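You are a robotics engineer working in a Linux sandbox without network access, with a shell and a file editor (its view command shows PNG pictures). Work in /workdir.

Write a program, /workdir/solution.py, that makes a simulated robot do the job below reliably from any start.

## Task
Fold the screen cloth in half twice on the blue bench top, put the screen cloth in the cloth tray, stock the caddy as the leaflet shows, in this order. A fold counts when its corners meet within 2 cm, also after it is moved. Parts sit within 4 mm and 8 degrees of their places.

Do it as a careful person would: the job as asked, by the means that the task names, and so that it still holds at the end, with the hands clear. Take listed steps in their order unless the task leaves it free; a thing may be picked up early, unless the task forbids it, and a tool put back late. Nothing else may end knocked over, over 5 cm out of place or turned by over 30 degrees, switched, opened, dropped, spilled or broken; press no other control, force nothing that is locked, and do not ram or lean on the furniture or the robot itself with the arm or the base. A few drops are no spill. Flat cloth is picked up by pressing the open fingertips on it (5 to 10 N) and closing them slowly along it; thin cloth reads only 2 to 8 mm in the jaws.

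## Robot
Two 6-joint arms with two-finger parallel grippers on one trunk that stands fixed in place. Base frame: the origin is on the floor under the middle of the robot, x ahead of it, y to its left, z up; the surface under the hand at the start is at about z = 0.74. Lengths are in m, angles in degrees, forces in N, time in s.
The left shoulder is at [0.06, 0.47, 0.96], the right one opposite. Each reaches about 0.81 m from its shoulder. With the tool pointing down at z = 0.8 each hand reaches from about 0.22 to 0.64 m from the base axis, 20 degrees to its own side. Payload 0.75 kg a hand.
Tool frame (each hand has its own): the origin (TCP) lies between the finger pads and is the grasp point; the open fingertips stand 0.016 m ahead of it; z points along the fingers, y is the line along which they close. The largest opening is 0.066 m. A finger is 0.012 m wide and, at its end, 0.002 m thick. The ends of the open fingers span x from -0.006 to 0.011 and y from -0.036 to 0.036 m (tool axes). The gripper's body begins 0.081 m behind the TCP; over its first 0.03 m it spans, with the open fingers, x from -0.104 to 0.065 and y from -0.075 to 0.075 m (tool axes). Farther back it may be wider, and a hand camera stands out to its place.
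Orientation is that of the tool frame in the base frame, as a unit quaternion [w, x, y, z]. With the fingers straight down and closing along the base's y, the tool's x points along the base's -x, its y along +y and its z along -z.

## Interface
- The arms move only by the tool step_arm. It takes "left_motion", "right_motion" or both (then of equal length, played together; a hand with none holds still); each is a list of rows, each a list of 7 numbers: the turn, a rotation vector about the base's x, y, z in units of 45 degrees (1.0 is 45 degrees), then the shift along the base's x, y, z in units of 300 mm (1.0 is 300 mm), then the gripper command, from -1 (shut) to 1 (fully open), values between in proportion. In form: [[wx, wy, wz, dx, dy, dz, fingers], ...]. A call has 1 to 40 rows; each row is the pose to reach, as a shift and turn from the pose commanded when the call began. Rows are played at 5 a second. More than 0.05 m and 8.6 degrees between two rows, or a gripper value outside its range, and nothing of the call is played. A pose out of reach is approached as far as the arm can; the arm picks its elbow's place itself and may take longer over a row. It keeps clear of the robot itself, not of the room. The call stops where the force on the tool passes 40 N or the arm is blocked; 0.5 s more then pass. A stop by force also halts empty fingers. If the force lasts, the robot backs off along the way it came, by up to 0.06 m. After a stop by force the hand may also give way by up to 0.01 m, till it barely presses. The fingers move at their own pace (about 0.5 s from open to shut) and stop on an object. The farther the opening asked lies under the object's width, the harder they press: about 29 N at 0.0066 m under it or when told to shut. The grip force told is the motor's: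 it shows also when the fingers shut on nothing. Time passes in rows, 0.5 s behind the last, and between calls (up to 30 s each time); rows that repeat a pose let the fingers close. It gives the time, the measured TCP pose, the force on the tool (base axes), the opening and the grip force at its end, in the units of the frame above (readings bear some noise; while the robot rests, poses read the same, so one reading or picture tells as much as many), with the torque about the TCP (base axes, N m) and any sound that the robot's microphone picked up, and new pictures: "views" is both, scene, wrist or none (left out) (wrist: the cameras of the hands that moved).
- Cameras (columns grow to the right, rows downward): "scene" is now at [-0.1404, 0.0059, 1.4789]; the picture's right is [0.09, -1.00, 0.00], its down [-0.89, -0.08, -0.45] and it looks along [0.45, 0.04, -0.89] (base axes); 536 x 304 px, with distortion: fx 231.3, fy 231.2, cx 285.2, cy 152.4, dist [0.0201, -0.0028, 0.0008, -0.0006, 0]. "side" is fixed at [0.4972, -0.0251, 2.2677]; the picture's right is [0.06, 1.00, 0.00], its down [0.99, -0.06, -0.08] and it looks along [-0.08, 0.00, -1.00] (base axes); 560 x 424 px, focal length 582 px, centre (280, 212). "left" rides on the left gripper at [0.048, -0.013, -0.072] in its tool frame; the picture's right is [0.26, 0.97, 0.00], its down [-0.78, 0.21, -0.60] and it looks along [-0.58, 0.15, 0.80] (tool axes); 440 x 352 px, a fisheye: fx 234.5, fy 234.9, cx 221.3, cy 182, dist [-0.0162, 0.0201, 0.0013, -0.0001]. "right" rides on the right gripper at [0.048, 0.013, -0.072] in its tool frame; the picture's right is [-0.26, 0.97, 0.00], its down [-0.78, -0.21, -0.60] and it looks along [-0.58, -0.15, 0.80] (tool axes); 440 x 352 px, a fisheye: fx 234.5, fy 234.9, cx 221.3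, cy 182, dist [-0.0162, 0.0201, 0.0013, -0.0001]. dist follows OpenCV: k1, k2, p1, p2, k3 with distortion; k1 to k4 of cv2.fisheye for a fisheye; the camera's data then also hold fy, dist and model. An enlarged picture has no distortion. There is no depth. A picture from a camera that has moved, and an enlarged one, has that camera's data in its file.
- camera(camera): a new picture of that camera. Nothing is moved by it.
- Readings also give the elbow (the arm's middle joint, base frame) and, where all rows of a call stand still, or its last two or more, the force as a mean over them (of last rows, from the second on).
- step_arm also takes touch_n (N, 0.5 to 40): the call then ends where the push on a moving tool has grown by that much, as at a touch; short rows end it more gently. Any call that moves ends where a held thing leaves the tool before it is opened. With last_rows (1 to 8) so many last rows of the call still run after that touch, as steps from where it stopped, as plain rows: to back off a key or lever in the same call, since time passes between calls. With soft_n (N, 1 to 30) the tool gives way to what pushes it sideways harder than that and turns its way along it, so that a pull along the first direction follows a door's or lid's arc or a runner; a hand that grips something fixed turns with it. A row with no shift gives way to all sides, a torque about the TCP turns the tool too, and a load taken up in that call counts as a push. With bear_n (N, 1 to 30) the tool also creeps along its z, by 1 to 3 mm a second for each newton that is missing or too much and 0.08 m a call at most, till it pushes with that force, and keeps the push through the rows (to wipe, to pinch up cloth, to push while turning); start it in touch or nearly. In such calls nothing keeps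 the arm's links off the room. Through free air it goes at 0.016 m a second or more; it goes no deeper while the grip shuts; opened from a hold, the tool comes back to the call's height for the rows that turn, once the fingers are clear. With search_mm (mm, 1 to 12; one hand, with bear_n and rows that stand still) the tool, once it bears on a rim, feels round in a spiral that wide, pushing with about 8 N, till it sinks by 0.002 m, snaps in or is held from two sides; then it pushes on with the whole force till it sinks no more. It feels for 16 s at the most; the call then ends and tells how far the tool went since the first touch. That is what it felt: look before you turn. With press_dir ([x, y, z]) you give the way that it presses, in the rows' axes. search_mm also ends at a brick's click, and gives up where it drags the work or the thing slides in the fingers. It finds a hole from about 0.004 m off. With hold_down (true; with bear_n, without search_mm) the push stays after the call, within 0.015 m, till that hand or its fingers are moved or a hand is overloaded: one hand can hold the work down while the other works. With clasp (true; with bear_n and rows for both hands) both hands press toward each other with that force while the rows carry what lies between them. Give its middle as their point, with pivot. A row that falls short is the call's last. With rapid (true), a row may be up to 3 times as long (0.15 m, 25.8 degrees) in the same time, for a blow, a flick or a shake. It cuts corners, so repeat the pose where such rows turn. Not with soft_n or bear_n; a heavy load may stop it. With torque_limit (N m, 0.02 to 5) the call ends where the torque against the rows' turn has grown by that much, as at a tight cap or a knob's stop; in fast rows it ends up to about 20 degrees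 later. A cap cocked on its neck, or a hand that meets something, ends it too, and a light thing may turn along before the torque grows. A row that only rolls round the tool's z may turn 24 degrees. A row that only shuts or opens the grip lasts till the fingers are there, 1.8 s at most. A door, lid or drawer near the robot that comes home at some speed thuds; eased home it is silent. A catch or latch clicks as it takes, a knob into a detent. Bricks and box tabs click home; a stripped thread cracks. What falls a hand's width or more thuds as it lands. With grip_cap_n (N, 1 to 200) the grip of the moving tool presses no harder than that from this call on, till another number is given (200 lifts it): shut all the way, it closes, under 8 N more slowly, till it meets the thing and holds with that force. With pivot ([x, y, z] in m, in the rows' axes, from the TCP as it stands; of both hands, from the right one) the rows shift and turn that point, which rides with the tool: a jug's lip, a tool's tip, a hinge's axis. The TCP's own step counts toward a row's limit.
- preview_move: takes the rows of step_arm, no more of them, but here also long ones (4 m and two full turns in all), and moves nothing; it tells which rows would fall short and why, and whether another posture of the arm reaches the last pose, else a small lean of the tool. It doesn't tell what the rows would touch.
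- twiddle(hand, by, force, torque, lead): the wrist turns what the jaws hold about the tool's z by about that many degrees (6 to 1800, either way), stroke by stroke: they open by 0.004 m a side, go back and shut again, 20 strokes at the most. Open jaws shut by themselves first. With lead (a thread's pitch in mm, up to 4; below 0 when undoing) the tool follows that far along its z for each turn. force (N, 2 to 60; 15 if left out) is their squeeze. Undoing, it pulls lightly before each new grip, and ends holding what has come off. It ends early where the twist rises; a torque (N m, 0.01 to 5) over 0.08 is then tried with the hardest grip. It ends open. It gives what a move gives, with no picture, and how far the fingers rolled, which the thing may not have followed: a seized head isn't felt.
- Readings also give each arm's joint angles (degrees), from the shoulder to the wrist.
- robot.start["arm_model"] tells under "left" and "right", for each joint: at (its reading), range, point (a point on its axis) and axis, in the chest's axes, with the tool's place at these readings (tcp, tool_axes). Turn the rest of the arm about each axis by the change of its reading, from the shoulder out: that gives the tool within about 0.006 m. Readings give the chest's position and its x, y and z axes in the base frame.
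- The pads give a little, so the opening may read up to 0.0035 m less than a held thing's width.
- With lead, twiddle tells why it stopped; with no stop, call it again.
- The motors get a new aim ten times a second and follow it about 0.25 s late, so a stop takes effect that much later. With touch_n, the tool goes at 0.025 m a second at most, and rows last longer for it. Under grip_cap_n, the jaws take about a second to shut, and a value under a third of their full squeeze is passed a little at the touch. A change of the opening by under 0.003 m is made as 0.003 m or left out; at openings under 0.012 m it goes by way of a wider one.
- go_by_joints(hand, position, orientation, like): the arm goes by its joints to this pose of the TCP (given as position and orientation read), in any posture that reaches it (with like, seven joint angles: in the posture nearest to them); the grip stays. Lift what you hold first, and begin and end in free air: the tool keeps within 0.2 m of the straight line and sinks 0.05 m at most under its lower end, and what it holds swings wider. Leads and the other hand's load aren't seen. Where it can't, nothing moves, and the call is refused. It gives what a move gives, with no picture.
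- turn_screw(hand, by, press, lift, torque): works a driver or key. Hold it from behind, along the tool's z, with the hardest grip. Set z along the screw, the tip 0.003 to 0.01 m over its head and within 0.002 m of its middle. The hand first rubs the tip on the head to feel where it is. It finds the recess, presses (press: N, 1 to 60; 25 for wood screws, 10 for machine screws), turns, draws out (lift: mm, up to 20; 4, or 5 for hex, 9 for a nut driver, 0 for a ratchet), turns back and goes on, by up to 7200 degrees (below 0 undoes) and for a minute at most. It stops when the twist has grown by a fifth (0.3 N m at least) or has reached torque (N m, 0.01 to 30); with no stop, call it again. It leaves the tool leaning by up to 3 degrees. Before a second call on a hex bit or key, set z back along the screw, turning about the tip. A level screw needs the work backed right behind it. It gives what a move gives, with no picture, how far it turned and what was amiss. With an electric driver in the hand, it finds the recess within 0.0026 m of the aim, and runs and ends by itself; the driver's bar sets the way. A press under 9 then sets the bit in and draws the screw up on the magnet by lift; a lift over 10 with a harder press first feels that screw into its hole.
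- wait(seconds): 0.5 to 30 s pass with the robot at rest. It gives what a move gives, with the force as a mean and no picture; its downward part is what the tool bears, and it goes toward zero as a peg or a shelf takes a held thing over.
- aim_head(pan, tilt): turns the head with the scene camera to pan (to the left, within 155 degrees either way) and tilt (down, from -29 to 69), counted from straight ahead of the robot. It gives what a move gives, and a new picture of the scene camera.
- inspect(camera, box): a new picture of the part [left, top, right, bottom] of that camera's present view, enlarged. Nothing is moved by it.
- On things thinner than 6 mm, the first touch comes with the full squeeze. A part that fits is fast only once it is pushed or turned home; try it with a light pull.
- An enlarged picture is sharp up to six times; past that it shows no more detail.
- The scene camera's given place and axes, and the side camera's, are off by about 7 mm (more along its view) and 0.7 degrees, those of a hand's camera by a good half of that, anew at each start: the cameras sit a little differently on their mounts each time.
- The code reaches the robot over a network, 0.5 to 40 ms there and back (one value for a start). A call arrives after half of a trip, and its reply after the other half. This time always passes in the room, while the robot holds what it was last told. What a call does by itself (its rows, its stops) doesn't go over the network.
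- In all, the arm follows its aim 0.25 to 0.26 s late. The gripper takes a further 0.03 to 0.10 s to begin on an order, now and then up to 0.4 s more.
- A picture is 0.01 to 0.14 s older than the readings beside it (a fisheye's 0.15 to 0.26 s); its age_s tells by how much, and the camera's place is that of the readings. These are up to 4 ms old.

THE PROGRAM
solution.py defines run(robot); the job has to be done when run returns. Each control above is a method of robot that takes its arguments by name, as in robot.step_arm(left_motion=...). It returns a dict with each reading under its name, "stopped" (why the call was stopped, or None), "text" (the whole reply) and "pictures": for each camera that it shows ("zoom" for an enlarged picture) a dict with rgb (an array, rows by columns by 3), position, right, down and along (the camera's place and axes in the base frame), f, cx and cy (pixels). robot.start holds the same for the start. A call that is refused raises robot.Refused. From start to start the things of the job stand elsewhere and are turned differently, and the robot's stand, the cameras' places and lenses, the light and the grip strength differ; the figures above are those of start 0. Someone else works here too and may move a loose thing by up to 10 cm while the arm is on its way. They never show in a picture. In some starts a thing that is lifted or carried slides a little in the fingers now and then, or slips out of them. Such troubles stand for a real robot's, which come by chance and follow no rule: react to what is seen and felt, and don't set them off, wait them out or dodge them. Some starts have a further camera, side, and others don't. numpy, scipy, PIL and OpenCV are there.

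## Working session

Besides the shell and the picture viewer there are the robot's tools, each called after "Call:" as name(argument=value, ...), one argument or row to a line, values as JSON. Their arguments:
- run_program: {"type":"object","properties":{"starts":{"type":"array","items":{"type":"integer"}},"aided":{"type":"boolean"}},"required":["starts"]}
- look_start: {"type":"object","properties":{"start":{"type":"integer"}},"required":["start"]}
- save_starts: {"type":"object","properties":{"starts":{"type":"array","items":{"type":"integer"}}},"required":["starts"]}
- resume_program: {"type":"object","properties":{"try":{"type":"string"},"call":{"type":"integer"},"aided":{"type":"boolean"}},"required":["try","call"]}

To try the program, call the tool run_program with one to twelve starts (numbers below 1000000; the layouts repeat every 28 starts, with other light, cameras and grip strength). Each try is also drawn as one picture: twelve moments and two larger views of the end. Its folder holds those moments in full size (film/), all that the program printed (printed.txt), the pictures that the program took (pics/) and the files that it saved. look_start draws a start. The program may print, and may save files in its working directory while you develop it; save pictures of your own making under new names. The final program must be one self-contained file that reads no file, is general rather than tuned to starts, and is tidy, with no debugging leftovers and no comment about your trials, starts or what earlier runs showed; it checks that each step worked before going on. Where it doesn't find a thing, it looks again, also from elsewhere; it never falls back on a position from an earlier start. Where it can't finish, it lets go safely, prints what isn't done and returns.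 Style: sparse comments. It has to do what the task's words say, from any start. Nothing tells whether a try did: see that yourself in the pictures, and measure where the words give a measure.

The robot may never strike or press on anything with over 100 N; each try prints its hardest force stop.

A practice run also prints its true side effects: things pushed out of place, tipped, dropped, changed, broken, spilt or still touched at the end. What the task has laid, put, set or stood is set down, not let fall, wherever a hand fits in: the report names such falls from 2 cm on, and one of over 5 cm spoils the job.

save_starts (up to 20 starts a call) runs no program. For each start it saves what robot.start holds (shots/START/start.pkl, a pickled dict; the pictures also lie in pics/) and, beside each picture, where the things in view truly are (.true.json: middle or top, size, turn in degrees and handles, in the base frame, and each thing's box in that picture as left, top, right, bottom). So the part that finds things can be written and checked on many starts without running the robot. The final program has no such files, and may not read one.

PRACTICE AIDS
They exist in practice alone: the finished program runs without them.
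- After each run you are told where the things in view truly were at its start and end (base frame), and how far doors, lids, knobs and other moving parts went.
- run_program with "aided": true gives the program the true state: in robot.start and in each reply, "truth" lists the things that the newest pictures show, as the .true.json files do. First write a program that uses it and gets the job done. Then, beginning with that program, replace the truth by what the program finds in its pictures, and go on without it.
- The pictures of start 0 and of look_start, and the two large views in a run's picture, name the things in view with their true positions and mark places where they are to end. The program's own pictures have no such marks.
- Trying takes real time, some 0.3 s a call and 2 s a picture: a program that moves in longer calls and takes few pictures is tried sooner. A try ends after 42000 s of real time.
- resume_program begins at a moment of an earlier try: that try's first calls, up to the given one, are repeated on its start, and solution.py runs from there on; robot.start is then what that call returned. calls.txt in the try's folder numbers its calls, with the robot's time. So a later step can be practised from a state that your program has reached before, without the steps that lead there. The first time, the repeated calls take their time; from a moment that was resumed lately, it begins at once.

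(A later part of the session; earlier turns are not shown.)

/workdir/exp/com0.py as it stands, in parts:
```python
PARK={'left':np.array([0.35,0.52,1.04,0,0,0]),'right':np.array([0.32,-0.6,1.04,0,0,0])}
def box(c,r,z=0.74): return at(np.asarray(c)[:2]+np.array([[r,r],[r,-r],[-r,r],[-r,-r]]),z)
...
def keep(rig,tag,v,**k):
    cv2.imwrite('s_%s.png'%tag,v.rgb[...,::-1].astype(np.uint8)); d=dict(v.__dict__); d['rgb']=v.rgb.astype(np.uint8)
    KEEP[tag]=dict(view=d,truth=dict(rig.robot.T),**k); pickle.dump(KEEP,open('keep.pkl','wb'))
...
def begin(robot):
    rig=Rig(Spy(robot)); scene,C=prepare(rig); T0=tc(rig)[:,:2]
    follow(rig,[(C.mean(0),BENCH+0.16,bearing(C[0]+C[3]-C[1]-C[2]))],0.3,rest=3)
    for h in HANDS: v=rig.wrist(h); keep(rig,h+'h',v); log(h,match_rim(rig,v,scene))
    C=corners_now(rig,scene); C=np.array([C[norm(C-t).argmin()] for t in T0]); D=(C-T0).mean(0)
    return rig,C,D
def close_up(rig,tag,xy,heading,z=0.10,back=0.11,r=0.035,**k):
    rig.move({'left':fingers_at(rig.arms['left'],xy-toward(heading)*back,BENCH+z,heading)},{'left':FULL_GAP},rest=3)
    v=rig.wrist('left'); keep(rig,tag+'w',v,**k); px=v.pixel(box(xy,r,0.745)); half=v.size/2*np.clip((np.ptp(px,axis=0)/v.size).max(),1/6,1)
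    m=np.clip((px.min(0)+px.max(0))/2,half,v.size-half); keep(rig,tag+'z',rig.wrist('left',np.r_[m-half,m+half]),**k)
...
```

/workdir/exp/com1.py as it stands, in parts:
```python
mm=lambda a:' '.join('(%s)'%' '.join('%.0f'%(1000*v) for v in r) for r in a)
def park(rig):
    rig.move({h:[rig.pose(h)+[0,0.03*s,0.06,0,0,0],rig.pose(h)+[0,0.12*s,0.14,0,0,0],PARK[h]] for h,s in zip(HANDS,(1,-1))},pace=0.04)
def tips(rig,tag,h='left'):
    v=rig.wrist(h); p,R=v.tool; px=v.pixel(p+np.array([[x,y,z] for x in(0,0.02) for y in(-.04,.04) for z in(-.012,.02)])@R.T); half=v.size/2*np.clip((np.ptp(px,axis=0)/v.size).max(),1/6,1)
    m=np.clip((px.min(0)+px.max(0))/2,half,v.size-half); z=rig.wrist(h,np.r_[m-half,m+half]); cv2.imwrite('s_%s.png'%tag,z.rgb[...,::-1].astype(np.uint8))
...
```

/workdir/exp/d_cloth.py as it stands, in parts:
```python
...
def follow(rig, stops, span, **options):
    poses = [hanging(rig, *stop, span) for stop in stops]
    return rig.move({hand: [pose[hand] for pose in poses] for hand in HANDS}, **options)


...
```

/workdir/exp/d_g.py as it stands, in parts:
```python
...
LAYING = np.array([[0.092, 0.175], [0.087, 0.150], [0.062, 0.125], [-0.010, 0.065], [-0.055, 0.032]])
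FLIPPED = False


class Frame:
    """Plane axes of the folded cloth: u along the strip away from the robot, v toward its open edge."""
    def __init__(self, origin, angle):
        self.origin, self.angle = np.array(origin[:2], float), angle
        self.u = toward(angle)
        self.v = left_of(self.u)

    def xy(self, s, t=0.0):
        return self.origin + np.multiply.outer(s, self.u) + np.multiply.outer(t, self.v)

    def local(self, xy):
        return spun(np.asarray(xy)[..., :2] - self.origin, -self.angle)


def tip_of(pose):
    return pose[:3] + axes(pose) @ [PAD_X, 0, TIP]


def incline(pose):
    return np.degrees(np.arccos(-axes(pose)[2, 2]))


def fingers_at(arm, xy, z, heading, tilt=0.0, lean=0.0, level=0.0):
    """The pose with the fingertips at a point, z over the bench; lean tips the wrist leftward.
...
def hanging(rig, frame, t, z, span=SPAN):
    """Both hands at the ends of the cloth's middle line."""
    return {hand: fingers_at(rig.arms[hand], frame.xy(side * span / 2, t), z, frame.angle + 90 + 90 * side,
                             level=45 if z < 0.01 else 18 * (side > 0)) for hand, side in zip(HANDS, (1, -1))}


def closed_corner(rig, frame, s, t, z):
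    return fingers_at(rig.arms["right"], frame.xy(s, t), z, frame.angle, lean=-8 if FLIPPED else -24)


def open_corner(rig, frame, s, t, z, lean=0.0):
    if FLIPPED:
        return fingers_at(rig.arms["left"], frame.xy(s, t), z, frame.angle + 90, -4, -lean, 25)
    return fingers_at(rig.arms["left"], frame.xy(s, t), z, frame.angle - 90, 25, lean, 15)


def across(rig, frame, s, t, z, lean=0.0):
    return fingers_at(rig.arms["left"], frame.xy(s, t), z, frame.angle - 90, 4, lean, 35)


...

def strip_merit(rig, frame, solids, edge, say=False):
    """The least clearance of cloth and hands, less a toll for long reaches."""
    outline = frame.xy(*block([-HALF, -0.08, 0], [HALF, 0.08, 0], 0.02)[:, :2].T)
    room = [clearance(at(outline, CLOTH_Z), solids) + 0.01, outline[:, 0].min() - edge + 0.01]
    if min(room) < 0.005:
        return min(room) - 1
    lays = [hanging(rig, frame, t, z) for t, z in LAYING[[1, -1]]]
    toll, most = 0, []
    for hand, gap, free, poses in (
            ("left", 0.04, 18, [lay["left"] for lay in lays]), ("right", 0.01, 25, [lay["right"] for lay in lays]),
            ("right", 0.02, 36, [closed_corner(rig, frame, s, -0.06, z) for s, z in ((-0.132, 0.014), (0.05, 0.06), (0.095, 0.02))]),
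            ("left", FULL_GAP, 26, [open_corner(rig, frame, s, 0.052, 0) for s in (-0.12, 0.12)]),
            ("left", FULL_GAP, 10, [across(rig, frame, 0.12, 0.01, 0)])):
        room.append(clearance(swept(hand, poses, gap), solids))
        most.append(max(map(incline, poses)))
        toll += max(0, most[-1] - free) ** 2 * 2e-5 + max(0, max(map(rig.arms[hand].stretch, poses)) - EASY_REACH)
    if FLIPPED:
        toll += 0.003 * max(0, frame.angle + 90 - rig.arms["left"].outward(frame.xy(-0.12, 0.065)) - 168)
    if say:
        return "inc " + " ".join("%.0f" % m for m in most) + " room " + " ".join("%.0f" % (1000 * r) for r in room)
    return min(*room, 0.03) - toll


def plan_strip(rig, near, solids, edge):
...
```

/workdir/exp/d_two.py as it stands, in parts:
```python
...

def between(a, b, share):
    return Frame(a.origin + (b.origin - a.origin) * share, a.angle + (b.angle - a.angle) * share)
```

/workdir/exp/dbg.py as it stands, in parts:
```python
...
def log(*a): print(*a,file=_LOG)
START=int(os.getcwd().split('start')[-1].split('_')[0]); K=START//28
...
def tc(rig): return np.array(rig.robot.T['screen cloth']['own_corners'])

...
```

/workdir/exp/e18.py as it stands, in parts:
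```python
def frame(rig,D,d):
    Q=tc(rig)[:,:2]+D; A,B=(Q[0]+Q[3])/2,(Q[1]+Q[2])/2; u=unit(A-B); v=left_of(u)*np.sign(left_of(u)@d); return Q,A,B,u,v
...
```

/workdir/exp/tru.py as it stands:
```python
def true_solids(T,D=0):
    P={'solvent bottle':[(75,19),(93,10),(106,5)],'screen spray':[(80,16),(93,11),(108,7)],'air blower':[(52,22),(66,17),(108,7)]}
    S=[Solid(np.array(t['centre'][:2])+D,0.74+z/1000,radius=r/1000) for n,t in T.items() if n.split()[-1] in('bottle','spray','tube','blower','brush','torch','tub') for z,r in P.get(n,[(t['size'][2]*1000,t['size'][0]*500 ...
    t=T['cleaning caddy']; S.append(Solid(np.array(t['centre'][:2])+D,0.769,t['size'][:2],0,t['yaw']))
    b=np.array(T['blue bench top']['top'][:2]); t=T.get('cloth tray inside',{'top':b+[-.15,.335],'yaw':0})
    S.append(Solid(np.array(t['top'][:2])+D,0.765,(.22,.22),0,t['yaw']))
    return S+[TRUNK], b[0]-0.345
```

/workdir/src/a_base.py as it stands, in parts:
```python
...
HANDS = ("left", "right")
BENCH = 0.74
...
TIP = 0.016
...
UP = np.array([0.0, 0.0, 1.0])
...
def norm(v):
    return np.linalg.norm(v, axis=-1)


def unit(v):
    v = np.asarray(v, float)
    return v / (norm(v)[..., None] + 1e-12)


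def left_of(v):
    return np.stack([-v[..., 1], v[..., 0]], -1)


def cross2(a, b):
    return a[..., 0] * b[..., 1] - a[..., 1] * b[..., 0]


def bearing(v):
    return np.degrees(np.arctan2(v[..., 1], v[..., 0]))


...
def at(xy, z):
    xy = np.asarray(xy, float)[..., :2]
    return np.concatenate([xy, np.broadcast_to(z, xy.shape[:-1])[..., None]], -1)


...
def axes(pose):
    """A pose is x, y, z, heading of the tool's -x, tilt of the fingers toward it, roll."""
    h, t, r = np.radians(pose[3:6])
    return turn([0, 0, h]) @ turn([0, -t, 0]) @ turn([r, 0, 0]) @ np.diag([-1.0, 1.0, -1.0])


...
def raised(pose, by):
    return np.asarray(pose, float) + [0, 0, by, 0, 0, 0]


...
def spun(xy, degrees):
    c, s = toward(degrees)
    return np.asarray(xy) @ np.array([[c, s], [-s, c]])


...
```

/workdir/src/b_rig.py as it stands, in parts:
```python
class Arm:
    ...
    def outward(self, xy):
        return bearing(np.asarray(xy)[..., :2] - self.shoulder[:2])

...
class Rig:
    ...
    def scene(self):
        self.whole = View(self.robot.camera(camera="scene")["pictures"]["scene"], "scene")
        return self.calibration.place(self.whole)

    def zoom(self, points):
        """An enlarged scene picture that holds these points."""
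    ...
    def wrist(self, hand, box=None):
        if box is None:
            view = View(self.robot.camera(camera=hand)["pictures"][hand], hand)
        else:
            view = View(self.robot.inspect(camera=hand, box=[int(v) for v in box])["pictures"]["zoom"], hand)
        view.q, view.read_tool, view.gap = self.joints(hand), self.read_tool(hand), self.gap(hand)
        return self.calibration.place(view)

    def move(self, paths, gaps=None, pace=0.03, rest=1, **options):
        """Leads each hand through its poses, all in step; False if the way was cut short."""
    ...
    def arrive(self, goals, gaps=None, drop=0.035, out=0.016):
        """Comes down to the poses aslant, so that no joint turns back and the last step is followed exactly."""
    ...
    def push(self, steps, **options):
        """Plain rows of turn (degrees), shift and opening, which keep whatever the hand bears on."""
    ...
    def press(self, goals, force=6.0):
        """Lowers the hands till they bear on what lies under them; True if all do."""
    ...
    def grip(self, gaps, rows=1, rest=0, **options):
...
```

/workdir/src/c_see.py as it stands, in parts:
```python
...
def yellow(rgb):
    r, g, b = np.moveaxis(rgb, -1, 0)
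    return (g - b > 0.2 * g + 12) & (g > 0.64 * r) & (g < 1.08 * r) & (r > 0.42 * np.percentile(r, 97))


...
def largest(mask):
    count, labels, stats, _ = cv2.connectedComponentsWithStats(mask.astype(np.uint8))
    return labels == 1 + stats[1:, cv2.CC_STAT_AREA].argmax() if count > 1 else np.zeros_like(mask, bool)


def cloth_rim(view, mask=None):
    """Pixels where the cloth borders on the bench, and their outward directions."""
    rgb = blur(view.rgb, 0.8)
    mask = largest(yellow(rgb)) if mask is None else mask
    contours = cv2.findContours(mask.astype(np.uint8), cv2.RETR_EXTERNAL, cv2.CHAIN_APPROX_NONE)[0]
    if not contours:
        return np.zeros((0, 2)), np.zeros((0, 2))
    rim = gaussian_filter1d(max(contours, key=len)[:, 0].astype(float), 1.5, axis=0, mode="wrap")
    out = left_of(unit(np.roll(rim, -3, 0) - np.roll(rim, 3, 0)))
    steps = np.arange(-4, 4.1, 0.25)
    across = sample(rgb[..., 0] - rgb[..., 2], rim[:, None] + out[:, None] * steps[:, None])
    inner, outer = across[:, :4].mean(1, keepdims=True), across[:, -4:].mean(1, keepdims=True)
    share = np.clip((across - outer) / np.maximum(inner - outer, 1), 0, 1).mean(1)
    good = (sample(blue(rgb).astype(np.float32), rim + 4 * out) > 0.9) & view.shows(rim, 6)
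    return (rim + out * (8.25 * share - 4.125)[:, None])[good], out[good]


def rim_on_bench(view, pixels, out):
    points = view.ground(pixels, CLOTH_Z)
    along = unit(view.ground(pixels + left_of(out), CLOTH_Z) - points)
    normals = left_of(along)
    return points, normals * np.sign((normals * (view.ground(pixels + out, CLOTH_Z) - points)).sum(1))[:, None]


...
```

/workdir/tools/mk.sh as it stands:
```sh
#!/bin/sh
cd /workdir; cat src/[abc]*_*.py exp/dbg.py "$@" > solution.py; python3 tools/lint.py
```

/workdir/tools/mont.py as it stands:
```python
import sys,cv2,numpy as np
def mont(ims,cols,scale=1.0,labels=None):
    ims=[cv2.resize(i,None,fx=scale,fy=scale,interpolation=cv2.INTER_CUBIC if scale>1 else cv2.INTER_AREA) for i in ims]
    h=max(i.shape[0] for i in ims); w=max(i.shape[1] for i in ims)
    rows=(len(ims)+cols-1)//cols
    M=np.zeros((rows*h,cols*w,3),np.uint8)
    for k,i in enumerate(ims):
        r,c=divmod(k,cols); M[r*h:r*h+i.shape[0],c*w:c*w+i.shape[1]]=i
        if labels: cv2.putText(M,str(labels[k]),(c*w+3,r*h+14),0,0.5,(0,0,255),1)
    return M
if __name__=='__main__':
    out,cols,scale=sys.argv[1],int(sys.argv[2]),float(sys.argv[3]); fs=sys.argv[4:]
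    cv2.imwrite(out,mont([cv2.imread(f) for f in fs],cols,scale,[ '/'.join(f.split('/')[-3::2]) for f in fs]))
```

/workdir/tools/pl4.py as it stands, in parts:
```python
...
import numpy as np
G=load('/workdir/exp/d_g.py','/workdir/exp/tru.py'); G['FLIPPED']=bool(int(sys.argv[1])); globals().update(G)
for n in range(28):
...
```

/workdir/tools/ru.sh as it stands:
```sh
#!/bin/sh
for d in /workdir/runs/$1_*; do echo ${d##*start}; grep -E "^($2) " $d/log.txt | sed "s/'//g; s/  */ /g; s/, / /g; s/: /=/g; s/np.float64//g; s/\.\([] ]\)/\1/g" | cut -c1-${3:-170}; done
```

```bash
cd /workdir && python3 - <<'E'
s=open('exp/d_g.py').read()
s=s.replace("FLIPPED = False\n","")
s=s.replace("lean=-8 if FLIPPED else -24)","lean=-26)")
s=s.replace('''    if FLIPPED:
        return fingers_at(rig.arms["left"], frame.xy(s, t), z, frame.angle + 90, -4, -lean, 25)
''','').replace("frame.angle - 90, 25, lean, 15)","frame.angle - 90, 22, lean, 18)")
s=s.replace('''    if FLIPPED:
        toll += 0.003 * max(0, frame.angle + 90 - rig.arms["left"].outward(frame.xy(-0.12, 0.065)) - 168)
''','')
s+='''

def between(a, b, share):
    return Frame(a.origin + (b.origin - a.origin) * share, a.angle + (b.angle - a.angle) * share)


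def together(rig, stations, gaps=None, **options):
    return rig.move({hand: [station[hand] for station in stations] for hand in stations[0]}, gaps, **options)


def touch_down(rig, poses, gap, force):
    rig.arrive({hand: raised(pose, 0.009) for hand, pose in poses.items()}, dict.fromkeys(poses, gap))
    return rig.press(poses, force)


def pinch_line(rig, line, length, gap=0.04, force=8, slack=0.01):
    """Pinches the cloth near both ends of a line and lifts it a little; gives the span to carry it by."""
    poses = hanging(rig, line, 0, 0.001, length - 0.036)
    touch_down(rig, poses, gap, force)
    for hand in HANDS:
        for rows in (6, 1, 1):
            if not rig.grip({hand: 0.0}, rows=rows, rest=2, grip_cap_n=20)["stopped"]:
                break
            rig.press({hand: poses[hand]}, force - 3)
    span = norm(tip_of(rig.pose("left")) - tip_of(rig.pose("right"))) - slack
    rig.push({hand: [[0, 0, 0, *line.u * side * slack / 2 * k, z, 0] for k, z in ((0.6, 0.005), (1, 0.012), (1, 0.02))]
              for hand, side in zip(HANDS, (-1, 1))})
    return span


def first_fold(rig, left, right, frame):
    line = Frame((left + right) / 2, bearing(left - right))
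    span = pinch_line(rig, line, norm(left - right))
    if min(map(rig.gap, HANDS)) < 0.001:
        together(rig, [hanging(rig, line, 0, 0.006, span)], pace=0.008)
        rig.grip(dict.fromkeys(HANDS, 0.04), rows=4, grip_cap_n=200)
        together(rig, [hanging(rig, line, 0, 0.06, span)])
        return False
    top = LAYING[0, 1]
    together(rig, [hanging(rig, line, 0, z, span) for z in (0.04, 0.1, top)], pace=0.015)
    over = Frame(frame.xy(0, LAYING[0, 0]), frame.angle)
    together(rig, [hanging(rig, between(line, over, k), 0, top, span) for k in np.linspace(0.125, 1, 8)], pace=0.02, rest=6)
    stations = [hanging(rig, frame, t, z, span) for t, z in LAYING[1:]]
    t, z = LAYING[-1]
    stations[-1]["right"] = closed_corner(rig, frame, -span / 2, t, z)
    together(rig, stations, pace=0.012)
    rig.grip({"left": 0.03}, rows=2, rest=1, grip_cap_n=200)
    rig.move({"left": raised(rig.pose("left"), 0.04), "right": closed_corner(rig, frame, -span / 2 - 0.004, t - 0.006, 0.014)}, pace=0.008)
    rig.move({"left": hanging(rig, frame, 0.12, 0.15, 0.2)["left"]})
    return True


def close_by(rig, way, gap, shift, roll=0.0, lead=0.0, cap=20):
    """Closes the left hand while it moves along way, so that its rear finger pushes the cloth's edge."""
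    steps = []
    for part in np.r_[np.linspace(0.1, 1, 10), 1, 1]:
        tip = at(-left_of(way), 0) * roll * part
        steps.append([*tip, *(at(way * (shift * part + lead * min(1, 3 * part)), 0) + np.cross(np.radians(tip), TIP * UP)), gap * (1 - part)])
    if not rig.push({"left": steps}, grip_cap_n=cap):
        rig.grip({"left": 0.0}, rest=2)


def rim_in(view, frame):
    points, normals = rim_on_bench(view, *cloth_rim(view))
    return frame.local(points), spun(normals, -frame.angle)


def edge_near(rim, place, out, width=0.025):
    """How far the rim that faces the way out lies beyond a place; None if it is not seen."""
    points, normals = rim
    beyond, aside = (points - place) @ out, cross2(points - place, np.array(out))
    good = (normals @ out > 0.75) & (np.abs(aside) < width) & (np.abs(beyond) < 0.05)
    return np.median(beyond[good]) if good.sum() > 5 else None
'''
open('exp/d_g.py','w').write(s)
s=open('src/c_see.py').read()
old=s[s.index("    mask = largest(yellow(rgb))"):s.index("    steps = np.arange(-4, 4.1")]
new='''    mask = yellow(rgb) if mask is None else mask
    contours = cv2.findContours(mask.astype(np.uint8), cv2.RETR_EXTERNAL, cv2.CHAIN_APPROX_NONE)[0]
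    if not contours:
        return np.zeros((0, 2)), np.zeros((0, 2))
    least = max(map(cv2.contourArea, contours)) / 12
    rims = [gaussian_filter1d(c[:, 0].astype(float), 1.5, axis=0, mode="wrap") for c in contours if cv2.contourArea(c) >= least]
    rim = np.vstack(rims)
    out = left_of(unit(np.vstack([np.roll(r, -3, 0) - np.roll(r, 3, 0) for r in rims])))
'''
open('src/c_see.py','w').write(s.replace(old,new))
s=open('exp/com0.py').read()
s=s.replace("follow(rig,[(C.mean(0),BENCH+0.16,bearing(C[0]+C[3]-C[1]-C[2]))],0.3,rest=3)","together(rig,[hanging(rig,Frame(C.mean(0),bearing(C[0]+C[3]-C[1]-C[2])),0,0.16,0.3)],rest=3)")
s=s[:s.index("def close_up")]
open('exp/com3.py','w').write(s+open('exp/com1.py').read().split("def strip")[0]+'''
def strip(robot):
    rig,C,D=begin(robot); S,edge=true_solids(rig.robot.T,D); F=Frame(C.mean(0),bearing(C[0]+C[3]-C[1]-C[2]))
    f,m=plan_strip(rig,C.mean(0),S,edge); log('T plan',f.origin.round(2),round(f.angle),round(m*1000))
    def look(tag,r=0.17,s=0,I=[3,0,1,2],z=0.75):
        keep(rig,tag,rig.zoom(box(f.xy(s),r,z)),D=D,f=(f.origin,f.angle),I=I); t=rig.robot.T['screen cloth']; Q=tc(rig)[I]; L=np.c_[f.local(Q[:,:2]+D),Q[:,2]-0.741]; R=(L-L[0]*[1,1,0])
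        return L,mm(R[1:])+' max %.0f top %.0f'%(1000*norm(Q[:,None]-Q).max(),t['top_z']*1000-740)
    for k in range(2):
        if first_fold(rig,(C[0]+C[3])/2-F.v*0.003,(C[1]+C[2])/2-F.v*0.003,f): break
        log('T missed'); rig.scene(); C=tc(rig)[:,:2]+D
    L,_=look('c'); log('T f1',mm([L[1]-L[0],L[2]-L[3]]),mm(L[[0,3],:2]))
    return rig,f,look,L,S,D
def finger_s(rig,f,side,h='left'):
    p=rig.pose(h); return [f.local(p[:3]+axes(p)@[0.008,y*rig.gap(h)/2,TIP]) for y in(-1,1)]
''')
E
cat > exp/e32.py <<'E'
def run(robot):
    rng=np.random.default_rng(START+32); ch=lambda *a:a[rng.integers(len(a))]
    rig,f,look,L,S,D=strip(robot)
    if np.abs(np.r_[L[2]-L[3],L[1]-L[0]]).max()>0.025: return park(rig)
    gap,off,roll,shift=((0.066,0.002,1.8,0.028),(0.044,0.005,2.8,0.019))[START%2]
    R0=f.local(tip_of(rig.pose('right'))); c=L[2:,:2].mean(0); U,V=np.eye(2)
    rig.move({'left':[open_corner(rig,f,-0.07,0.15,0.16),open_corner(rig,f,c[0]+0.025,c[1]-0.005,0.05)]},{'left':gap},rest=3)
    v=rig.wrist('left'); keep(rig,'h1',v,D=D,f=(f.origin,f.angle)); rim=rim_in(v,f)
    side=c[1]+(edge_near(rim,c+[0.03,0],V) or 0); t0=side-0.024; end=c[0]-(edge_near(rim,[c[0],t0],-U,0.015) or 0); log('T see',mm([[end-L[2:,0].min(),side-L[2:,1].max()]]))
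    aim=end-off+gap/2
    for k in range(3):
        touch_down(rig,{'left':open_corner(rig,f,aim,t0,0.002,-roll)},gap,6); rig.grip({'left':gap},rest=1)
        v=rig.wrist('left'); keep(rig,'h2%d'%k,v,D=D,f=(f.origin,f.angle)); rear=min(finger_s(rig,f,0),key=lambda a:a[0]); e=edge_near(rim_in(v,f),rear,-U,0.02); tips(rig,'k1%d'%k)
        log('T land',mm([[end-rear[0],rear[1]-t0,-(e or 0),tip_of(rig.pose('left'))[2]-BENCH]]),'%.1f'%rig.pose('left')[5])
        if e is None or (-0.001<-e<0.0055 if gap>0.06 else 0.001<-e<0.011): break
        aim+=-e-off; rig.move({'left':raised(rig.pose('left'),0.04)},pace=0.012)
    close_by(rig,f.u,gap,shift); p1=f.local(tip_of(rig.pose('left'))); g0=rig.gap('left'); hem=0.06 if gap>0.06 else 0.03
    def both(s,z,ds=0,dt=0,dr=0): return {'left':open_corner(rig,f,s+ds,t0+dt,z),'right':closed_corner(rig,f,s,R0[1]+0.004+dr,z)}
    together(rig,[both(-0.115,0.03,p1[0]+0.115)],pace=0.01); tips(rig,'k4'); L1,_=look('l',0.1,-0.1); log('T take',gap,g0,rig.gap('left'),mm([L1[3]-L1[2]]))
    if norm(L1[3]-L1[2])>0.02: return park(rig)
    far=(L[0,0]+L[1,0])/2; dt=(L[0,1]+L[1,1])/2-L[2:,1].mean(); e=far-hem-0.002; er=far-0.05; low=0.012
    together(rig,[both(-0.07,0.07,0.01),both(-0.01,0.085,0,dt/2,dt/2),both(er-0.045,0.065,e-er,dt,dt),both(er-0.015,0.035,e-er,dt,dt),both(er,0.016,e-er,dt,dt)],pace=0.012,rest=2)
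    L2,txt=look('n',0.11,0.075); log('T  held',txt,rig.gap('left'),mm([L2[0]-L[0]]))
    P=lambda s,z,t=t0+dt:open_corner(rig,f,s,t,z); Q=lambda s,z:closed_corner(rig,f,s,R0[1]+0.004+dt,z)
    rig.move({'left':P(e+0.003,low)},pace=0.004); rig.move({'left':P(e+0.018,low),'right':Q(er+0.008,0.014)},{'left':0.03,'right':0.024},pace=0.004,grip_cap_n=200); tips(rig,'k5'); look('o',0.11,0.075)
    rig.move({'left':P(far+0.016,low),'right':Q(er+0.04,0.016)},pace=0.006); z=tip_of(rig.pose('left'))[2]-BENCH; tips(rig,'k6'); inc=incline(rig.pose('right'))
    rig.move({'right':[Q(er+0.03,0.05),closed_corner(rig,f,er-0.02,R0[1]-0.04,0.12),PARK['right']],'left':[P(far+0.02,0.06),P(far,0.11,0.12),P(e+0.04,0.14,0.2)]},pace=0.02)
    L,txt=look('g',0.11,0.075); log('T f2 z %.0f inc %.0f'%(z*1000,inc),txt)
    if np.ptp(L[:,:2],axis=0).max()>0.035: return
    tray=S[-2]; edge=L[:,0].max(); t=L[:,1].mean()-0.07; gap=0.066; how=ch('turn','hang')
    pose=across(rig,f,edge+0.002-gap/2,t,0.003,4); rig.move({'left':raised(pose,0.08)},{'left':gap}); touch_down(rig,{'left':pose},gap,6); tips(rig,'k7'); close_by(rig,-f.u,gap,0.028)
    rig.push({"left": [[0, 0, 0, 0, 0, z, 0] for z in (0.004, 0.008, 0.012, 0.012)]}); tips(rig,'k8'); held=f.local(tip_of(rig.pose('left'))); g0=rig.gap('left'); a=Frame(f.xy(*held),f.angle)
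    A=lambda g,z,s=0:across(rig,g,s,0,z)
    if how=='turn':
        g=Frame(tray.centre+[0,0.03],90); way=[A(a,0.04,0.01),A(between(a,g,0.3),0.075),A(g,0.075,-0.1),A(g,0.045,-0.03),A(g,0.021)]
    else:
        g=Frame(tray.centre+[0.03,0],0); b=Frame(g.xy(-0.095),0); way=[A(a,0.04,-0.005),A(a,0.14,-0.05),A(b,0.14),A(b,0.105),A(b,0.085,0.02),A(g,0.045,-0.03),A(g,0.021)]
    rig.move({'left':way},pace=0.012); g1=rig.gap('left'); rig.grip({'left':0.03},rows=4,rest=2,grip_cap_n=200); rig.move({'left':raised(rig.pose('left'),0.1)},pace=0.015); f.__init__(tray.centre,g.angle)
    rig.move({'left':PARK['left']+[0,0.15,0,0,0,0]}); L,txt=look('j',0.13); log('T tray',how,g0,g1,txt,mm([L[0]]))
E
tools/mk.sh exp/d_g.py exp/tru.py exp/com3.py exp/e32.py
```

```text
(no output)
```

Call:
run_program(
  starts=[29,30,31,35,38,43,48,54],
  aided=true,
)

```text
start 29: the program ran to its end; ended at 151 s after 88 calls; force stops 0; side effects: none; picture: runs/039_start29/film.png
truly, at the start (base frame, m): screen cloth middle [0.454, 0.068, 0.741], its own corners [[0.282, 0.191, 0.741], [0.33, -0.103, 0.741], [0.624, -0.05, 0.742], [0.576, 0.234, 0.741]], 100% lying open; blue bench top top [0.585, 0.025, 0.74], turned -90.0 degrees; cloth tray inside top [0.435, 0.36, 0.744], turned -90.0 degrees; cleaning caddy middle [0.59, -0.249, 0.754], turned -90.0 degrees; solvent bottle middle [0.393, -0.485, 0.793], turned -72.0 degrees; screen spray middle [0.276, -0.143, 0.794], turned -8.0 degrees; finger cot tube middle [0.443, -0.179, 0.775], turned 6.0 degrees; air blower middle [0.414, -0.249, 0.794], turned -133.0 degrees; swab tube middle [0.472, -0.348, 0.783], turned 159.0 degrees; lens brush middle [0.32, -0.318, 0.78], turned 58.0 degrees; inspection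 torch middle [0.305, -0.407, 0.782], turned 4.0 degrees; sticker tub middle [0.323, -0.252, 0.769], turned -159.0 degrees; cloth tray middle [0.435, 0.36, 0.752], turned -90.0 degrees; leaflet middle [0.777, -0.223, 0.873], turned -90.0 degrees
truly, at the end (base frame, m): screen cloth middle [0.449, 0.334, 0.758], its own corners [[0.366, 0.406, 0.745], [0.382, 0.429, 0.749], [0.371, 0.417, 0.751], [0.526, 0.241, 0.743]], 29% lying open; blue bench top top [0.585, 0.025, 0.74], turned -90.0 degrees; cloth tray inside top [0.435, 0.36, 0.744], turned -90.0 degrees; cleaning caddy middle [0.59, -0.249, 0.754], turned -90.0 degrees; solvent bottle middle [0.393, -0.485, 0.793], turned -72.0 degrees; screen spray middle [0.276, -0.143, 0.794], turned -8.0 degrees; finger cot tube middle [0.443, -0.179, 0.775], turned 6.0 degrees; air blower middle [0.414, -0.249, 0.794], turned -133.0 degrees; swab tube middle [0.472, -0.348, 0.783], turned 159.0 degrees; lens brush middle [0.32, -0.318, 0.78], turned 58.0 degrees; inspection torch middle [0.305, -0.407, 0.782], turned 4.0 degrees; sticker tub middle [0.323, -0.252, 0.769], turned -159.0 degrees; cloth tray middle [0.435, 0.36, 0.752], turned -90.0 degrees; red lead middle [0.392, -0.915, 0.742]

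start 30: the program ran to its end; ended at 152 s after 84 calls; force stops 0; side effects: none; picture: runs/039_start30/film.png
truly, at the start (base frame, m): screen cloth middle [0.481, -0.008, 0.741], its own corners [[0.313, 0.12, 0.741], [0.352, -0.175, 0.741], [0.647, -0.131, 0.742], [0.608, 0.155, 0.741]], 100% lying open; blue bench top top [0.585, -0.025, 0.74], turned -90.0 degrees; cloth tray inside top [0.435, 0.31, 0.744], turned -90.0 degrees; cleaning caddy middle [0.577, -0.279, 0.754], turned -90.0 degrees; solvent bottle middle [0.414, -0.362, 0.793], turned -158.0 degrees; screen spray middle [0.302, -0.279, 0.794], turned 130.0 degrees; finger cot tube middle [0.563, -0.492, 0.775], turned -1.0 degrees; air blower middle [0.291, -0.413, 0.794], turned 99.0 degrees; swab tube middle [0.467, -0.485, 0.783], turned -121.0 degrees; lens brush middle [0.429, -0.276, 0.78], turned -69.0 degrees; inspection torch middle [0.362, -0.579, 0.782], turned 43.0 degrees; sticker tub middle [0.374, -0.206, 0.769], turned -63.0 degrees; cloth tray middle [0.435, 0.31, 0.752], turned -90.0 degrees
truly, at the end (base frame, m): screen cloth middle [0.454, 0.268, 0.758], its own corners [[0.484, 0.199, 0.741], [0.362, 0.34, 0.766], [0.374, 0.32, 0.753], [0.481, 0.174, 0.741]], 30% lying open; blue bench top top [0.585, -0.025, 0.74], turned -90.0 degrees; cloth tray inside top [0.435, 0.31, 0.744], turned -90.0 degrees; cleaning caddy middle [0.577, -0.279, 0.754], turned -90.0 degrees; solvent bottle middle [0.414, -0.362, 0.793], turned -158.0 degrees; screen spray middle [0.302, -0.279, 0.794], turned 130.0 degrees; finger cot tube middle [0.563, -0.492, 0.775], turned -1.0 degrees; air blower middle [0.291, -0.413, 0.794], turned 99.0 degrees; swab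 tube middle [0.467, -0.485, 0.783], turned -121.0 degrees; lens brush middle [0.429, -0.276, 0.78], turned -69.0 degrees; inspection torch middle [0.362, -0.579, 0.782], turned 43.0 degrees; sticker tub middle [0.374, -0.206, 0.769], turned -63.0 degrees

start 31: the program ran to its end; ended at 148 s after 88 calls; force stops 0; side effects: none; picture: runs/039_start31/film.png
truly, at the start (base frame, m): screen cloth middle [0.457, 0.018, 0.741], its own corners [[0.303, 0.163, 0.741], [0.311, -0.135, 0.741], [0.61, -0.122, 0.742], [0.6, 0.167, 0.741]], 100% lying open; blue bench top top [0.585, -0.025, 0.74], turned -90.0 degrees; cloth tray inside top [0.435, 0.31, 0.744], turned -90.0 degrees; cleaning caddy middle [0.546, -0.325, 0.754], turned -91.0 degrees; solvent bottle middle [0.39, -0.497, 0.793], turned -140.0 degrees; screen spray middle [0.364, -0.224, 0.794], turned -172.0 degrees; finger cot tube middle [0.261, -0.328, 0.775], turned -76.0 degrees; air blower middle [0.297, -0.207, 0.794], turned 120.0 degrees; swab tube middle [0.43, -0.283, 0.783], turned -7.0 degrees; lens brush middle [0.446, -0.42, 0.78], turned -14.0 degrees; inspection torch middle [0.323, -0.293, 0.782], turned -31.0 degrees; sticker tub middle [0.348, -0.408, 0.769], turned 25.0 degrees; cloth tray middle [0.435, 0.31, 0.752], turned -90.0 degrees
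truly, at the end (base frame, m): screen cloth middle [0.465, 0.216, 0.765], its own corners [[0.513, 0.183, 0.743], [0.402, 0.254, 0.745], [0.372, 0.353, 0.75], [0.507, 0.177, 0.741]], 30% lying open; blue bench top top [0.585, -0.025, 0.74], turned -90.0 degrees; cloth tray inside top [0.435, 0.31, 0.744], turned -90.0 degrees; cleaning caddy middle [0.546, -0.325, 0.754], turned -91.0 degrees; solvent bottle middle [0.39, -0.497, 0.793], turned -140.0 degrees; screen spray middle [0.364, -0.224, 0.794], turned -172.0 degrees; finger cot tube middle [0.261, -0.328, 0.775], turned -76.0 degrees; air blower middle [0.297, -0.207, 0.794], turned 120.0 degrees; swab tube middle [0.43, -0.283, 0.783], turned -7.0 degrees; lens brush middle [0.446, -0.42, 0.78], turned -14.0 degrees; inspection torch middle [0.323, -0.293, 0.782], turned -31.0 degrees; sticker tub middle [0.348, -0.408, 0.769], turned 25.0 degrees

start 35: the program ran to its end; ended at 155 s after 88 calls; force stops 0; side effects: none; picture: runs/039_start35/film.png
truly, at the start (base frame, m): screen cloth middle [0.418, 0.014, 0.741], its own corners [[0.25, 0.142, 0.741], [0.289, -0.153, 0.741], [0.584, -0.109, 0.742], [0.545, 0.177, 0.741]], 100% lying open; blue bench top top [0.535, -0.025, 0.74], turned -90.0 degrees; cloth tray inside top [0.385, 0.31, 0.744], turned -90.0 degrees; cleaning caddy middle [0.491, -0.402, 0.754], turned -100.0 degrees; solvent bottle middle [0.251, -0.336, 0.793], turned -157.0 degrees; screen spray middle [0.341, -0.402, 0.794], turned 72.0 degrees; finger cot tube middle [0.331, -0.223, 0.775], turned -139.0 degrees; air blower middle [0.351, -0.326, 0.794], turned -103.0 degrees; swab tube middle [0.206, -0.4, 0.783], turned 161.0 degrees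; lens brush middle [0.498, -0.223, 0.78], turned -71.0 degrees; inspection torch middle [0.243, -0.488, 0.782], turned -122.0 degrees; sticker tub middle [0.27, -0.187, 0.769], turned 3.0 degrees; cloth tray middle [0.385, 0.31, 0.752], turned -90.0 degrees
truly, at the end (base frame, m): screen cloth middle [0.379, 0.313, 0.754], its own corners [[0.426, 0.393, 0.745], [0.467, 0.367, 0.749], [0.461, 0.372, 0.756], [0.445, 0.334, 0.745]], 25% lying open; blue bench top top [0.535, -0.025, 0.74], turned -90.0 degrees; cloth tray inside top [0.385, 0.31, 0.744], turned -90.0 degrees; cleaning caddy middle [0.491, -0.402, 0.754], turned -100.0 degrees; solvent bottle middle [0.251, -0.336, 0.793], turned -157.0 degrees; screen spray middle [0.341, -0.402, 0.794], turned 72.0 degrees; finger cot tube middle [0.331, -0.223, 0.775], turned -139.0 degrees; air blower middle [0.351, -0.326, 0.794], turned -103.0 degrees; swab tube middle [0.206, -0.4, 0.783], turned 161.0 degrees; lens brush middle [0.498, -0.223, 0.78], turned -71.0 degrees; inspection torch middle [0.243, -0.488, 0.782], turned -122.0 degrees; sticker tub middle [0.27, -0.187, 0.769], turned 3.0 degrees

start 38: the program ran to its end; ended at 146 s after 89 calls; force stops 0; side effects: none; picture: runs/039_start38/film.png
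truly, at the start (base frame, m): screen cloth middle [0.427, 0.119, 0.741], its own corners [[0.254, 0.241, 0.741], [0.304, -0.053, 0.741], [0.598, 0.002, 0.742], [0.547, 0.286, 0.741]], 100% lying open; blue bench top top [0.585, 0.075, 0.74], turned -90.0 degrees; cloth tray inside top [0.435, 0.41, 0.744], turned -90.0 degrees; cleaning caddy middle [0.546, -0.3, 0.754], turned 111.0 degrees; solvent bottle middle [0.306, -0.212, 0.793], turned 126.0 degrees; screen spray middle [0.442, -0.128, 0.794], turned 157.0 degrees; finger cot tube middle [0.386, -0.201, 0.775], turned 99.0 degrees; air blower middle [0.305, -0.397, 0.794], turned 1.0 degrees; swab tube middle [0.361, -0.3, 0.783], turned -80.0 degrees; lens brush middle [0.324, -0.114, 0.78], turned -101.0 degrees; inspection torch middle [0.319, -0.469, 0.782], turned -78.0 degrees; sticker tub middle [0.269, -0.044, 0.769], turned -130.0 degrees
truly, at the end (base frame, m): screen cloth middle [0.532, 0.126, 0.745], its own corners [[0.587, 0.202, 0.742], [0.572, 0.193, 0.759], [0.538, 0.186, 0.749], [0.588, 0.193, 0.741]], 23% lying open; blue bench top top [0.585, 0.075, 0.74], turned -90.0 degrees; cloth tray inside top [0.435, 0.41, 0.744], turned -90.0 degrees; cleaning caddy middle [0.546, -0.3, 0.754], turned 111.0 degrees; solvent bottle middle [0.306, -0.212, 0.793], turned 126.0 degrees; screen spray middle [0.442, -0.128, 0.794], turned 157.0 degrees; finger cot tube middle [0.386, -0.201, 0.775], turned 99.0 degrees; air blower middle [0.305, -0.397, 0.794], turned 1.0 degrees; swab tube middle [0.361, -0.3, 0.783], turned -80.0 degrees; lens brush middle [0.324, -0.114, 0.78], turned -101.0 degrees; inspection torch middle [0.319, -0.469, 0.782], turned -78.0 degrees; sticker tub middle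 [0.269, -0.044, 0.769], turned -130.0 degrees; cloth tray middle [0.435, 0.41, 0.752], turned -90.0 degrees; pack of surface wipes middle [0.855, 0.275, 0.766], turned -93.0 degrees; box of nitrile gloves middle [0.845, 0.545, 0.773], turned -88.0 degrees; red lead middle [0.392, -0.865, 0.742]

start 43: the program ran to its end; ended at 181 s after 103 calls; force stops 0; side effects: none; picture: runs/039_start43/film.png
truly, at the start (base frame, m): screen cloth middle [0.467, 0.057, 0.741], its own corners [[0.309, 0.198, 0.741], [0.325, -0.099, 0.741], [0.623, -0.078, 0.742], [0.606, 0.21, 0.741]], 100% lying open; blue bench top top [0.585, 0.025, 0.74], turned -90.0 degrees; cloth tray inside top [0.435, 0.36, 0.744], turned -90.0 degrees; cleaning caddy middle [0.585, -0.282, 0.754], turned -89.0 degrees; solvent bottle middle [0.546, -0.467, 0.793], turned 120.0 degrees; screen spray middle [0.347, -0.14, 0.794], turned -118.0 degrees; finger cot tube middle [0.433, -0.196, 0.775], turned -109.0 degrees; air blower middle [0.339, -0.456, 0.794], turned -77.0 degrees; swab tube middle [0.383, -0.323, 0.783], turned 75.0 degrees; lens brush middle [0.282, -0.281, 0.78], turned -89.0 degrees; inspection torch middle [0.331, -0.317, 0.782], turned 164.0 degrees; sticker tub middle [0.282, -0.205, 0.769], turned 43.0 degrees
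truly, at the end (base frame, m): screen cloth middle [0.429, 0.372, 0.751], its own corners [[0.507, 0.429, 0.745], [0.514, 0.427, 0.751], [0.504, 0.427, 0.751], [0.487, 0.438, 0.745]], 26% lying open; blue bench top top [0.585, 0.025, 0.74], turned -90.0 degrees; cloth tray inside top [0.435, 0.36, 0.744], turned -90.0 degrees; cleaning caddy middle [0.585, -0.282, 0.754], turned -89.0 degrees; solvent bottle middle [0.546, -0.467, 0.793], turned 120.0 degrees; screen spray middle [0.347, -0.14, 0.794], turned -118.0 degrees; finger cot tube middle [0.433, -0.196, 0.775], turned -109.0 degrees; air blower middle [0.339, -0.456, 0.794], turned -77.0 degrees; swab tube middle [0.383, -0.323, 0.783], turned 75.0 degrees; lens brush middle [0.282, -0.281, 0.78], turned -89.0 degrees; inspection torch middle [0.331, -0.317, 0.782], turned 164.0 degrees; sticker tub middle [0.282, -0.205, 0.769], turned 43.0 degrees; cloth tray middle [0.435, 0.36, 0.752], turned -90.0 degrees; red lead middle [0.392, -0.915, 0.742]

start 48: the program ran to its end; ended at 129 s after 77 calls; force stops 0; side effects: none; picture: runs/039_start48/film.png
truly, at the start (base frame, m): screen cloth middle [0.37, 0.07, 0.741], its own corners [[0.224, 0.223, 0.741], [0.217, -0.075, 0.741], [0.515, -0.077, 0.742], [0.52, 0.211, 0.741]], 100% lying open; blue bench top top [0.535, 0.025, 0.74], turned -90.0 degrees; cloth tray inside top [0.385, 0.36, 0.744], turned -90.0 degrees; cleaning caddy middle [0.467, -0.262, 0.754], turned 93.0 degrees; solvent bottle middle [0.257, -0.424, 0.793], turned 174.0 degrees; screen spray middle [0.313, -0.149, 0.794], turned 85.0 degrees; finger cot tube middle [0.232, -0.357, 0.775], turned 167.0 degrees; air blower middle [0.338, -0.209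, 0.794], turned -83.0 degrees; swab tube middle [0.231, -0.295, 0.783], turned 140.0 degrees; lens brush middle [0.286, -0.298, 0.78], turned 160.0 degrees; inspection torch middle [0.346, -0.378, 0.782], turned -127.0 degrees; sticker tub middle [0.342, -0.321, 0.769], turned -13.0 degrees; leaflet middle [0.695, -0.257, 0.873], turned -85.0 degrees; cloth tray middle [0.385, 0.36, 0.752], turned -90.0 degrees
truly, at the end (base frame, m): screen cloth middle [0.518, 0.09, 0.745], its own corners [[0.575, 0.159, 0.741], [0.61, 0.16, 0.742], [0.602, 0.15, 0.751], [0.561, 0.156, 0.741]], 29% lying open; blue bench top top [0.535, 0.025, 0.74], turned -90.0 degrees; cloth tray inside top [0.385, 0.36, 0.744], turned -90.0 degrees; cleaning caddy middle [0.467, -0.262, 0.754], turned 93.0 degrees; solvent bottle middle [0.257, -0.424, 0.793], turned 174.0 degrees; screen spray middle [0.313, -0.149, 0.794], turned 85.0 degrees; finger cot tube middle [0.232, -0.357, 0.775], turned 167.0 degrees; air blower middle [0.338, -0.209, 0.794], turned -83.0 degrees; swab tube middle [0.231, -0.295, 0.783], turned 140.0 degrees; lens brush middle [0.286, -0.298, 0.78], turned 160.0 degrees; inspection torch middle [0.346, -0.378, 0.782], turned -127.0 degrees; sticker tub middle [0.342, -0.321, 0.769], turned -13.0 degrees; cloth tray middle [0.385, 0.36, 0.752], turned -90.0 degrees; pack of surface wipes middle [0.805, 0.225, 0.766], turned -93.0 degrees; box of nitrile gloves middle [0.795, 0.495, 0.773], turned -88.0 degrees; red lead middle [0.342, -0.915, 0.742]

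start 54: the program ran to its end; ended at 122 s after 69 calls; force stops 0; side effects: none; picture: runs/039_start54/film.png
truly, at the start (base frame, m): screen cloth middle [0.482, 0.06, 0.741], its own corners [[0.323, 0.198, 0.741], [0.343, -0.098, 0.741], [0.64, -0.073, 0.742], [0.619, 0.214, 0.741]], 100% lying open; blue bench top top [0.635, 0.025, 0.74], turned -90.0 degrees; cloth tray inside top [0.485, 0.36, 0.744], turned -90.0 degrees; cleaning caddy middle [0.604, -0.38, 0.754], turned 75.0 degrees; solvent bottle middle [0.412, -0.305, 0.793], turned 83.0 degrees; screen spray middle [0.472, -0.381, 0.794], turned 127.0 degrees; finger cot tube middle [0.458, -0.194, 0.775], turned 31.0 degrees; air blower middle [0.422, -0.475, 0.794], turned -167.0 degrees; swab tube middle [0.301, -0.421, 0.783], turned -62.0 degrees; lens brush middle [0.645, -0.109, 0.78], turned 153.0 degrees; inspection torch middle [0.476, -0.254, 0.782], turned -149.0 degrees; sticker tub middle [0.372, -0.154, 0.769], turned 71.0 degrees; cloth tray middle [0.485, 0.36, 0.752], turned -90.0 degrees
truly, at the end (base frame, m): screen cloth middle [0.561, 0.098, 0.747], its own corners [[0.626, 0.17, 0.742], [0.594, 0.165, 0.755], [0.583, 0.162, 0.748], [0.621, 0.158, 0.741]], 23% lying open; blue bench top top [0.635, 0.025, 0.74], turned -90.0 degrees; cloth tray inside top [0.485, 0.36, 0.744], turned -90.0 degrees; cleaning caddy middle [0.604, -0.38, 0.754], turned 75.0 degrees; solvent bottle middle [0.412, -0.305, 0.793], turned 83.0 degrees; screen spray middle [0.472, -0.381, 0.794], turned 127.0 degrees; finger cot tube middle [0.458, -0.194, 0.775], turned 31.0 degrees; air blower middle [0.422, -0.475, 0.794], turned -167.0 degrees; swab tube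 middle [0.301, -0.421, 0.783], turned -62.0 degrees; lens brush middle [0.645, -0.109, 0.78], turned 153.0 degrees; inspection torch middle [0.476, -0.254, 0.782], turned -149.0 degrees; sticker tub middle [0.372, -0.154, 0.769], turned 71.0 degrees; cloth tray middle [0.485, 0.36, 0.752], turned -90.0 degrees; pack of surface wipes middle [0.905, 0.225, 0.766], turned -93.0 degrees; box of nitrile gloves middle [0.895, 0.495, 0.773], turned -88.0 degrees
```

```bash
cd /workdir; tools/ru.sh 039 'T|STOP|SHORT' 130; python3 tools/mont.py v/m.png 4 0.6 $(for s in 29 30 38 48 54; do echo runs/039_start$s/s_{k5,n,o,g}.png; done)
```

```text
29
T plan [0.41 0.09] 2 29
T f1 (2 6 2) (1 1 2) (143 75) (-155 69)
T see (2 -0)
T land (4 4 0 3) 3.2
T take 0.044 0.0053 0.0053 (0 1 -4)
T held (0 6 2) (-33 -8 15) (-33 -8 11) max 39 top 33 0.0053 (-5 4 1)
T f2 z 7 inc 44 (4 6 2) (15 -3 12) (10 -4 22) max 24 top 23
T tray turn 0.0068 0.0042 (165 160 4) (188 144 8) (176 155 10) max 237 top 53 (-119 -91 2)
30
T plan [0.42 0.06] 6 27
T f1 (1 24 -1) (-2 3 2) (150 49) (-147 66)
T see (0 -1)
T land (2 2 3 4) 2.4
T take 0.066 0.0042 0.0042 (3 -2 -2)
T held (-2 24 0) (-55 3 16) (-52 1 15) max 59 top 46 0.0042 (-9 7 0)
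T f2 z 11 inc 43 (3 23 0) (21 10 21) (-5 8 12) max 31 top 30
T tray turn 0.0132 0.0073 (25 -3 0) (166 119 25) (146 107 12) max 206 top 43 (-136 -46 0)
31
T plan [0.42 0.07] 5 29
T f1 (3 10 1) (3 9 2) (141 74) (-157 61)
T see (1 4)
T land (5 1 0 4) 3.1
T take 0.044 0.0051 0.0048 (1 -6 -2)
T held (-0 11 1) (-34 6 13) (-32 -0 10) max 37 top 26 0.0048 (-4 3 0)
T f2 z 11 inc 46 (2 9 2) (13 6 14) (11 0 17) max 20 top 22
T tray turn 0.0022 0.0022 (6 -6 2) (77 105 4) (176 135 9) max 222 top 61 (-133 -72 0)
35
T plan [0.41 0.07] 1 29
T f1 (-1 10 1) (-1 0 2) (139 72) (-159 64)
T see (2 3)
T land (4 2 7 3) 3.3
T take 0.044 0.0051 0.0051 (1 -0 -5)
T held (-9 18 0) (-30 -1 19) (-29 -1 13) max 35 top 34 0.0051 (-7 5 1)
T f2 z 8 inc 40 (-1 11 1) (28 -2 13) (15 -2 19) max 34 top 23
T tray hang 0.0062 0.0047 (-19 59 4) (22 33 8) (16 38 15) max 62 top 42 (60 24 4)
38
T plan [0.46 0.12] 5 14
STOP call 34 stopped in row 2 (left hand)=the held thing left the tool; the commanded pose is now the measured one
T missed
T f1 (5 9 1) (3 3 2) (144 53) (-154 69)
T see (1 0)
T land (-1 -1 0 4) 2.3
T take 0.066 0.0041 0.0041 (2 -4 -5)
SHORT call 77 reach approached as far as the arm can=row 23 (row 23=joint 2 at its end (1 is at the shoulder); short by 0.005 m an
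T held (-2 10 2) (-62 -2 22) (-61 -6 18) max 66 top 50 0.0041 (-6 5 1)
SHORT call 80 f reach approached as far as the arm can=row 2 (row 2=joint 2 at its end (1 is at the shoulder); short by 0.005 m an
SHORT call 84 f reach approached as far as the arm can=row 4 (row 4=joint 2 at its end (1 is at the shoulder); short by 0.006 m an
SHORT call 87 f reach approached as far as the arm can=row 3 (row 3=joint 2 at its end (1 is at the shoulder); short by 0.011 m an
T f2 z 11 inc 58 (-0 9 1) (-16 1 18) (-50 -3 8) max 52 top 21
43
T plan [0.42 0.09] 5 29
STOP call 32 stopped in row 4 (left hand)=the held thing left the tool; the commanded pose is now the measured one
T missed
T f1 (3 7 1) (3 2 2) (144 58) (-154 64)
T see (3 2)
T land (4 3 0 5) 3.1
T take 0.044 0.0051 0.0048 (0 1 -3)
T held (1 9 1) (-38 -3 9) (-38 -2 7) max 42 top 28 0.0051 (-4 3 0)
T f2 z 9 inc 47 (3 8 1) (10 1 17) (4 3 20) max 21 top 23
T tray hang 0.0054 0.0054 (20 -9 4) (27 -11 10) (17 -11 10) max 30 top 32 (52 78 4)
48
T plan [0.41 0.08] 2 29
T f1 (6 10 0) (4 11 0) (140 68) (-157 60)
T see (-0 2)
T land (2 5 6 5) 2.3
T land (-2 2 2 6) 1.9
T take 0.066 0.0109 0.0097 (6 -14 -3)
T held (4 10 0) (-69 7 13) (-62 -7 10) max 74 top 31 0.0097 (0 1 0)
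T f2 z 9 inc 45 (14 2 0) (49 2 1) (41 -8 10) max 49 top 27
54
T plan [0.46 0.09] 3 14
T f1 (1 16 0) (0 1 2) (145 59) (-153 69)
T see (1 0)
T land (1 4 2 2) 2.0
T take 0.066 0.0036 0.0036 (-0 -2 -1)
T held (-2 16 0) (-59 -0 16) (-59 -3 15) max 62 top 46 0.0036 (-5 4 1)
SHORT call 64 f reach approached as far as the arm can=row 8 (row 8=joint 2 at its end (1 is at the shoulder); short by 0.007 m an
T f2 z 10 inc 58 (6 12 1) (-27 9 14) (-38 6 7) max 44 top 31
```

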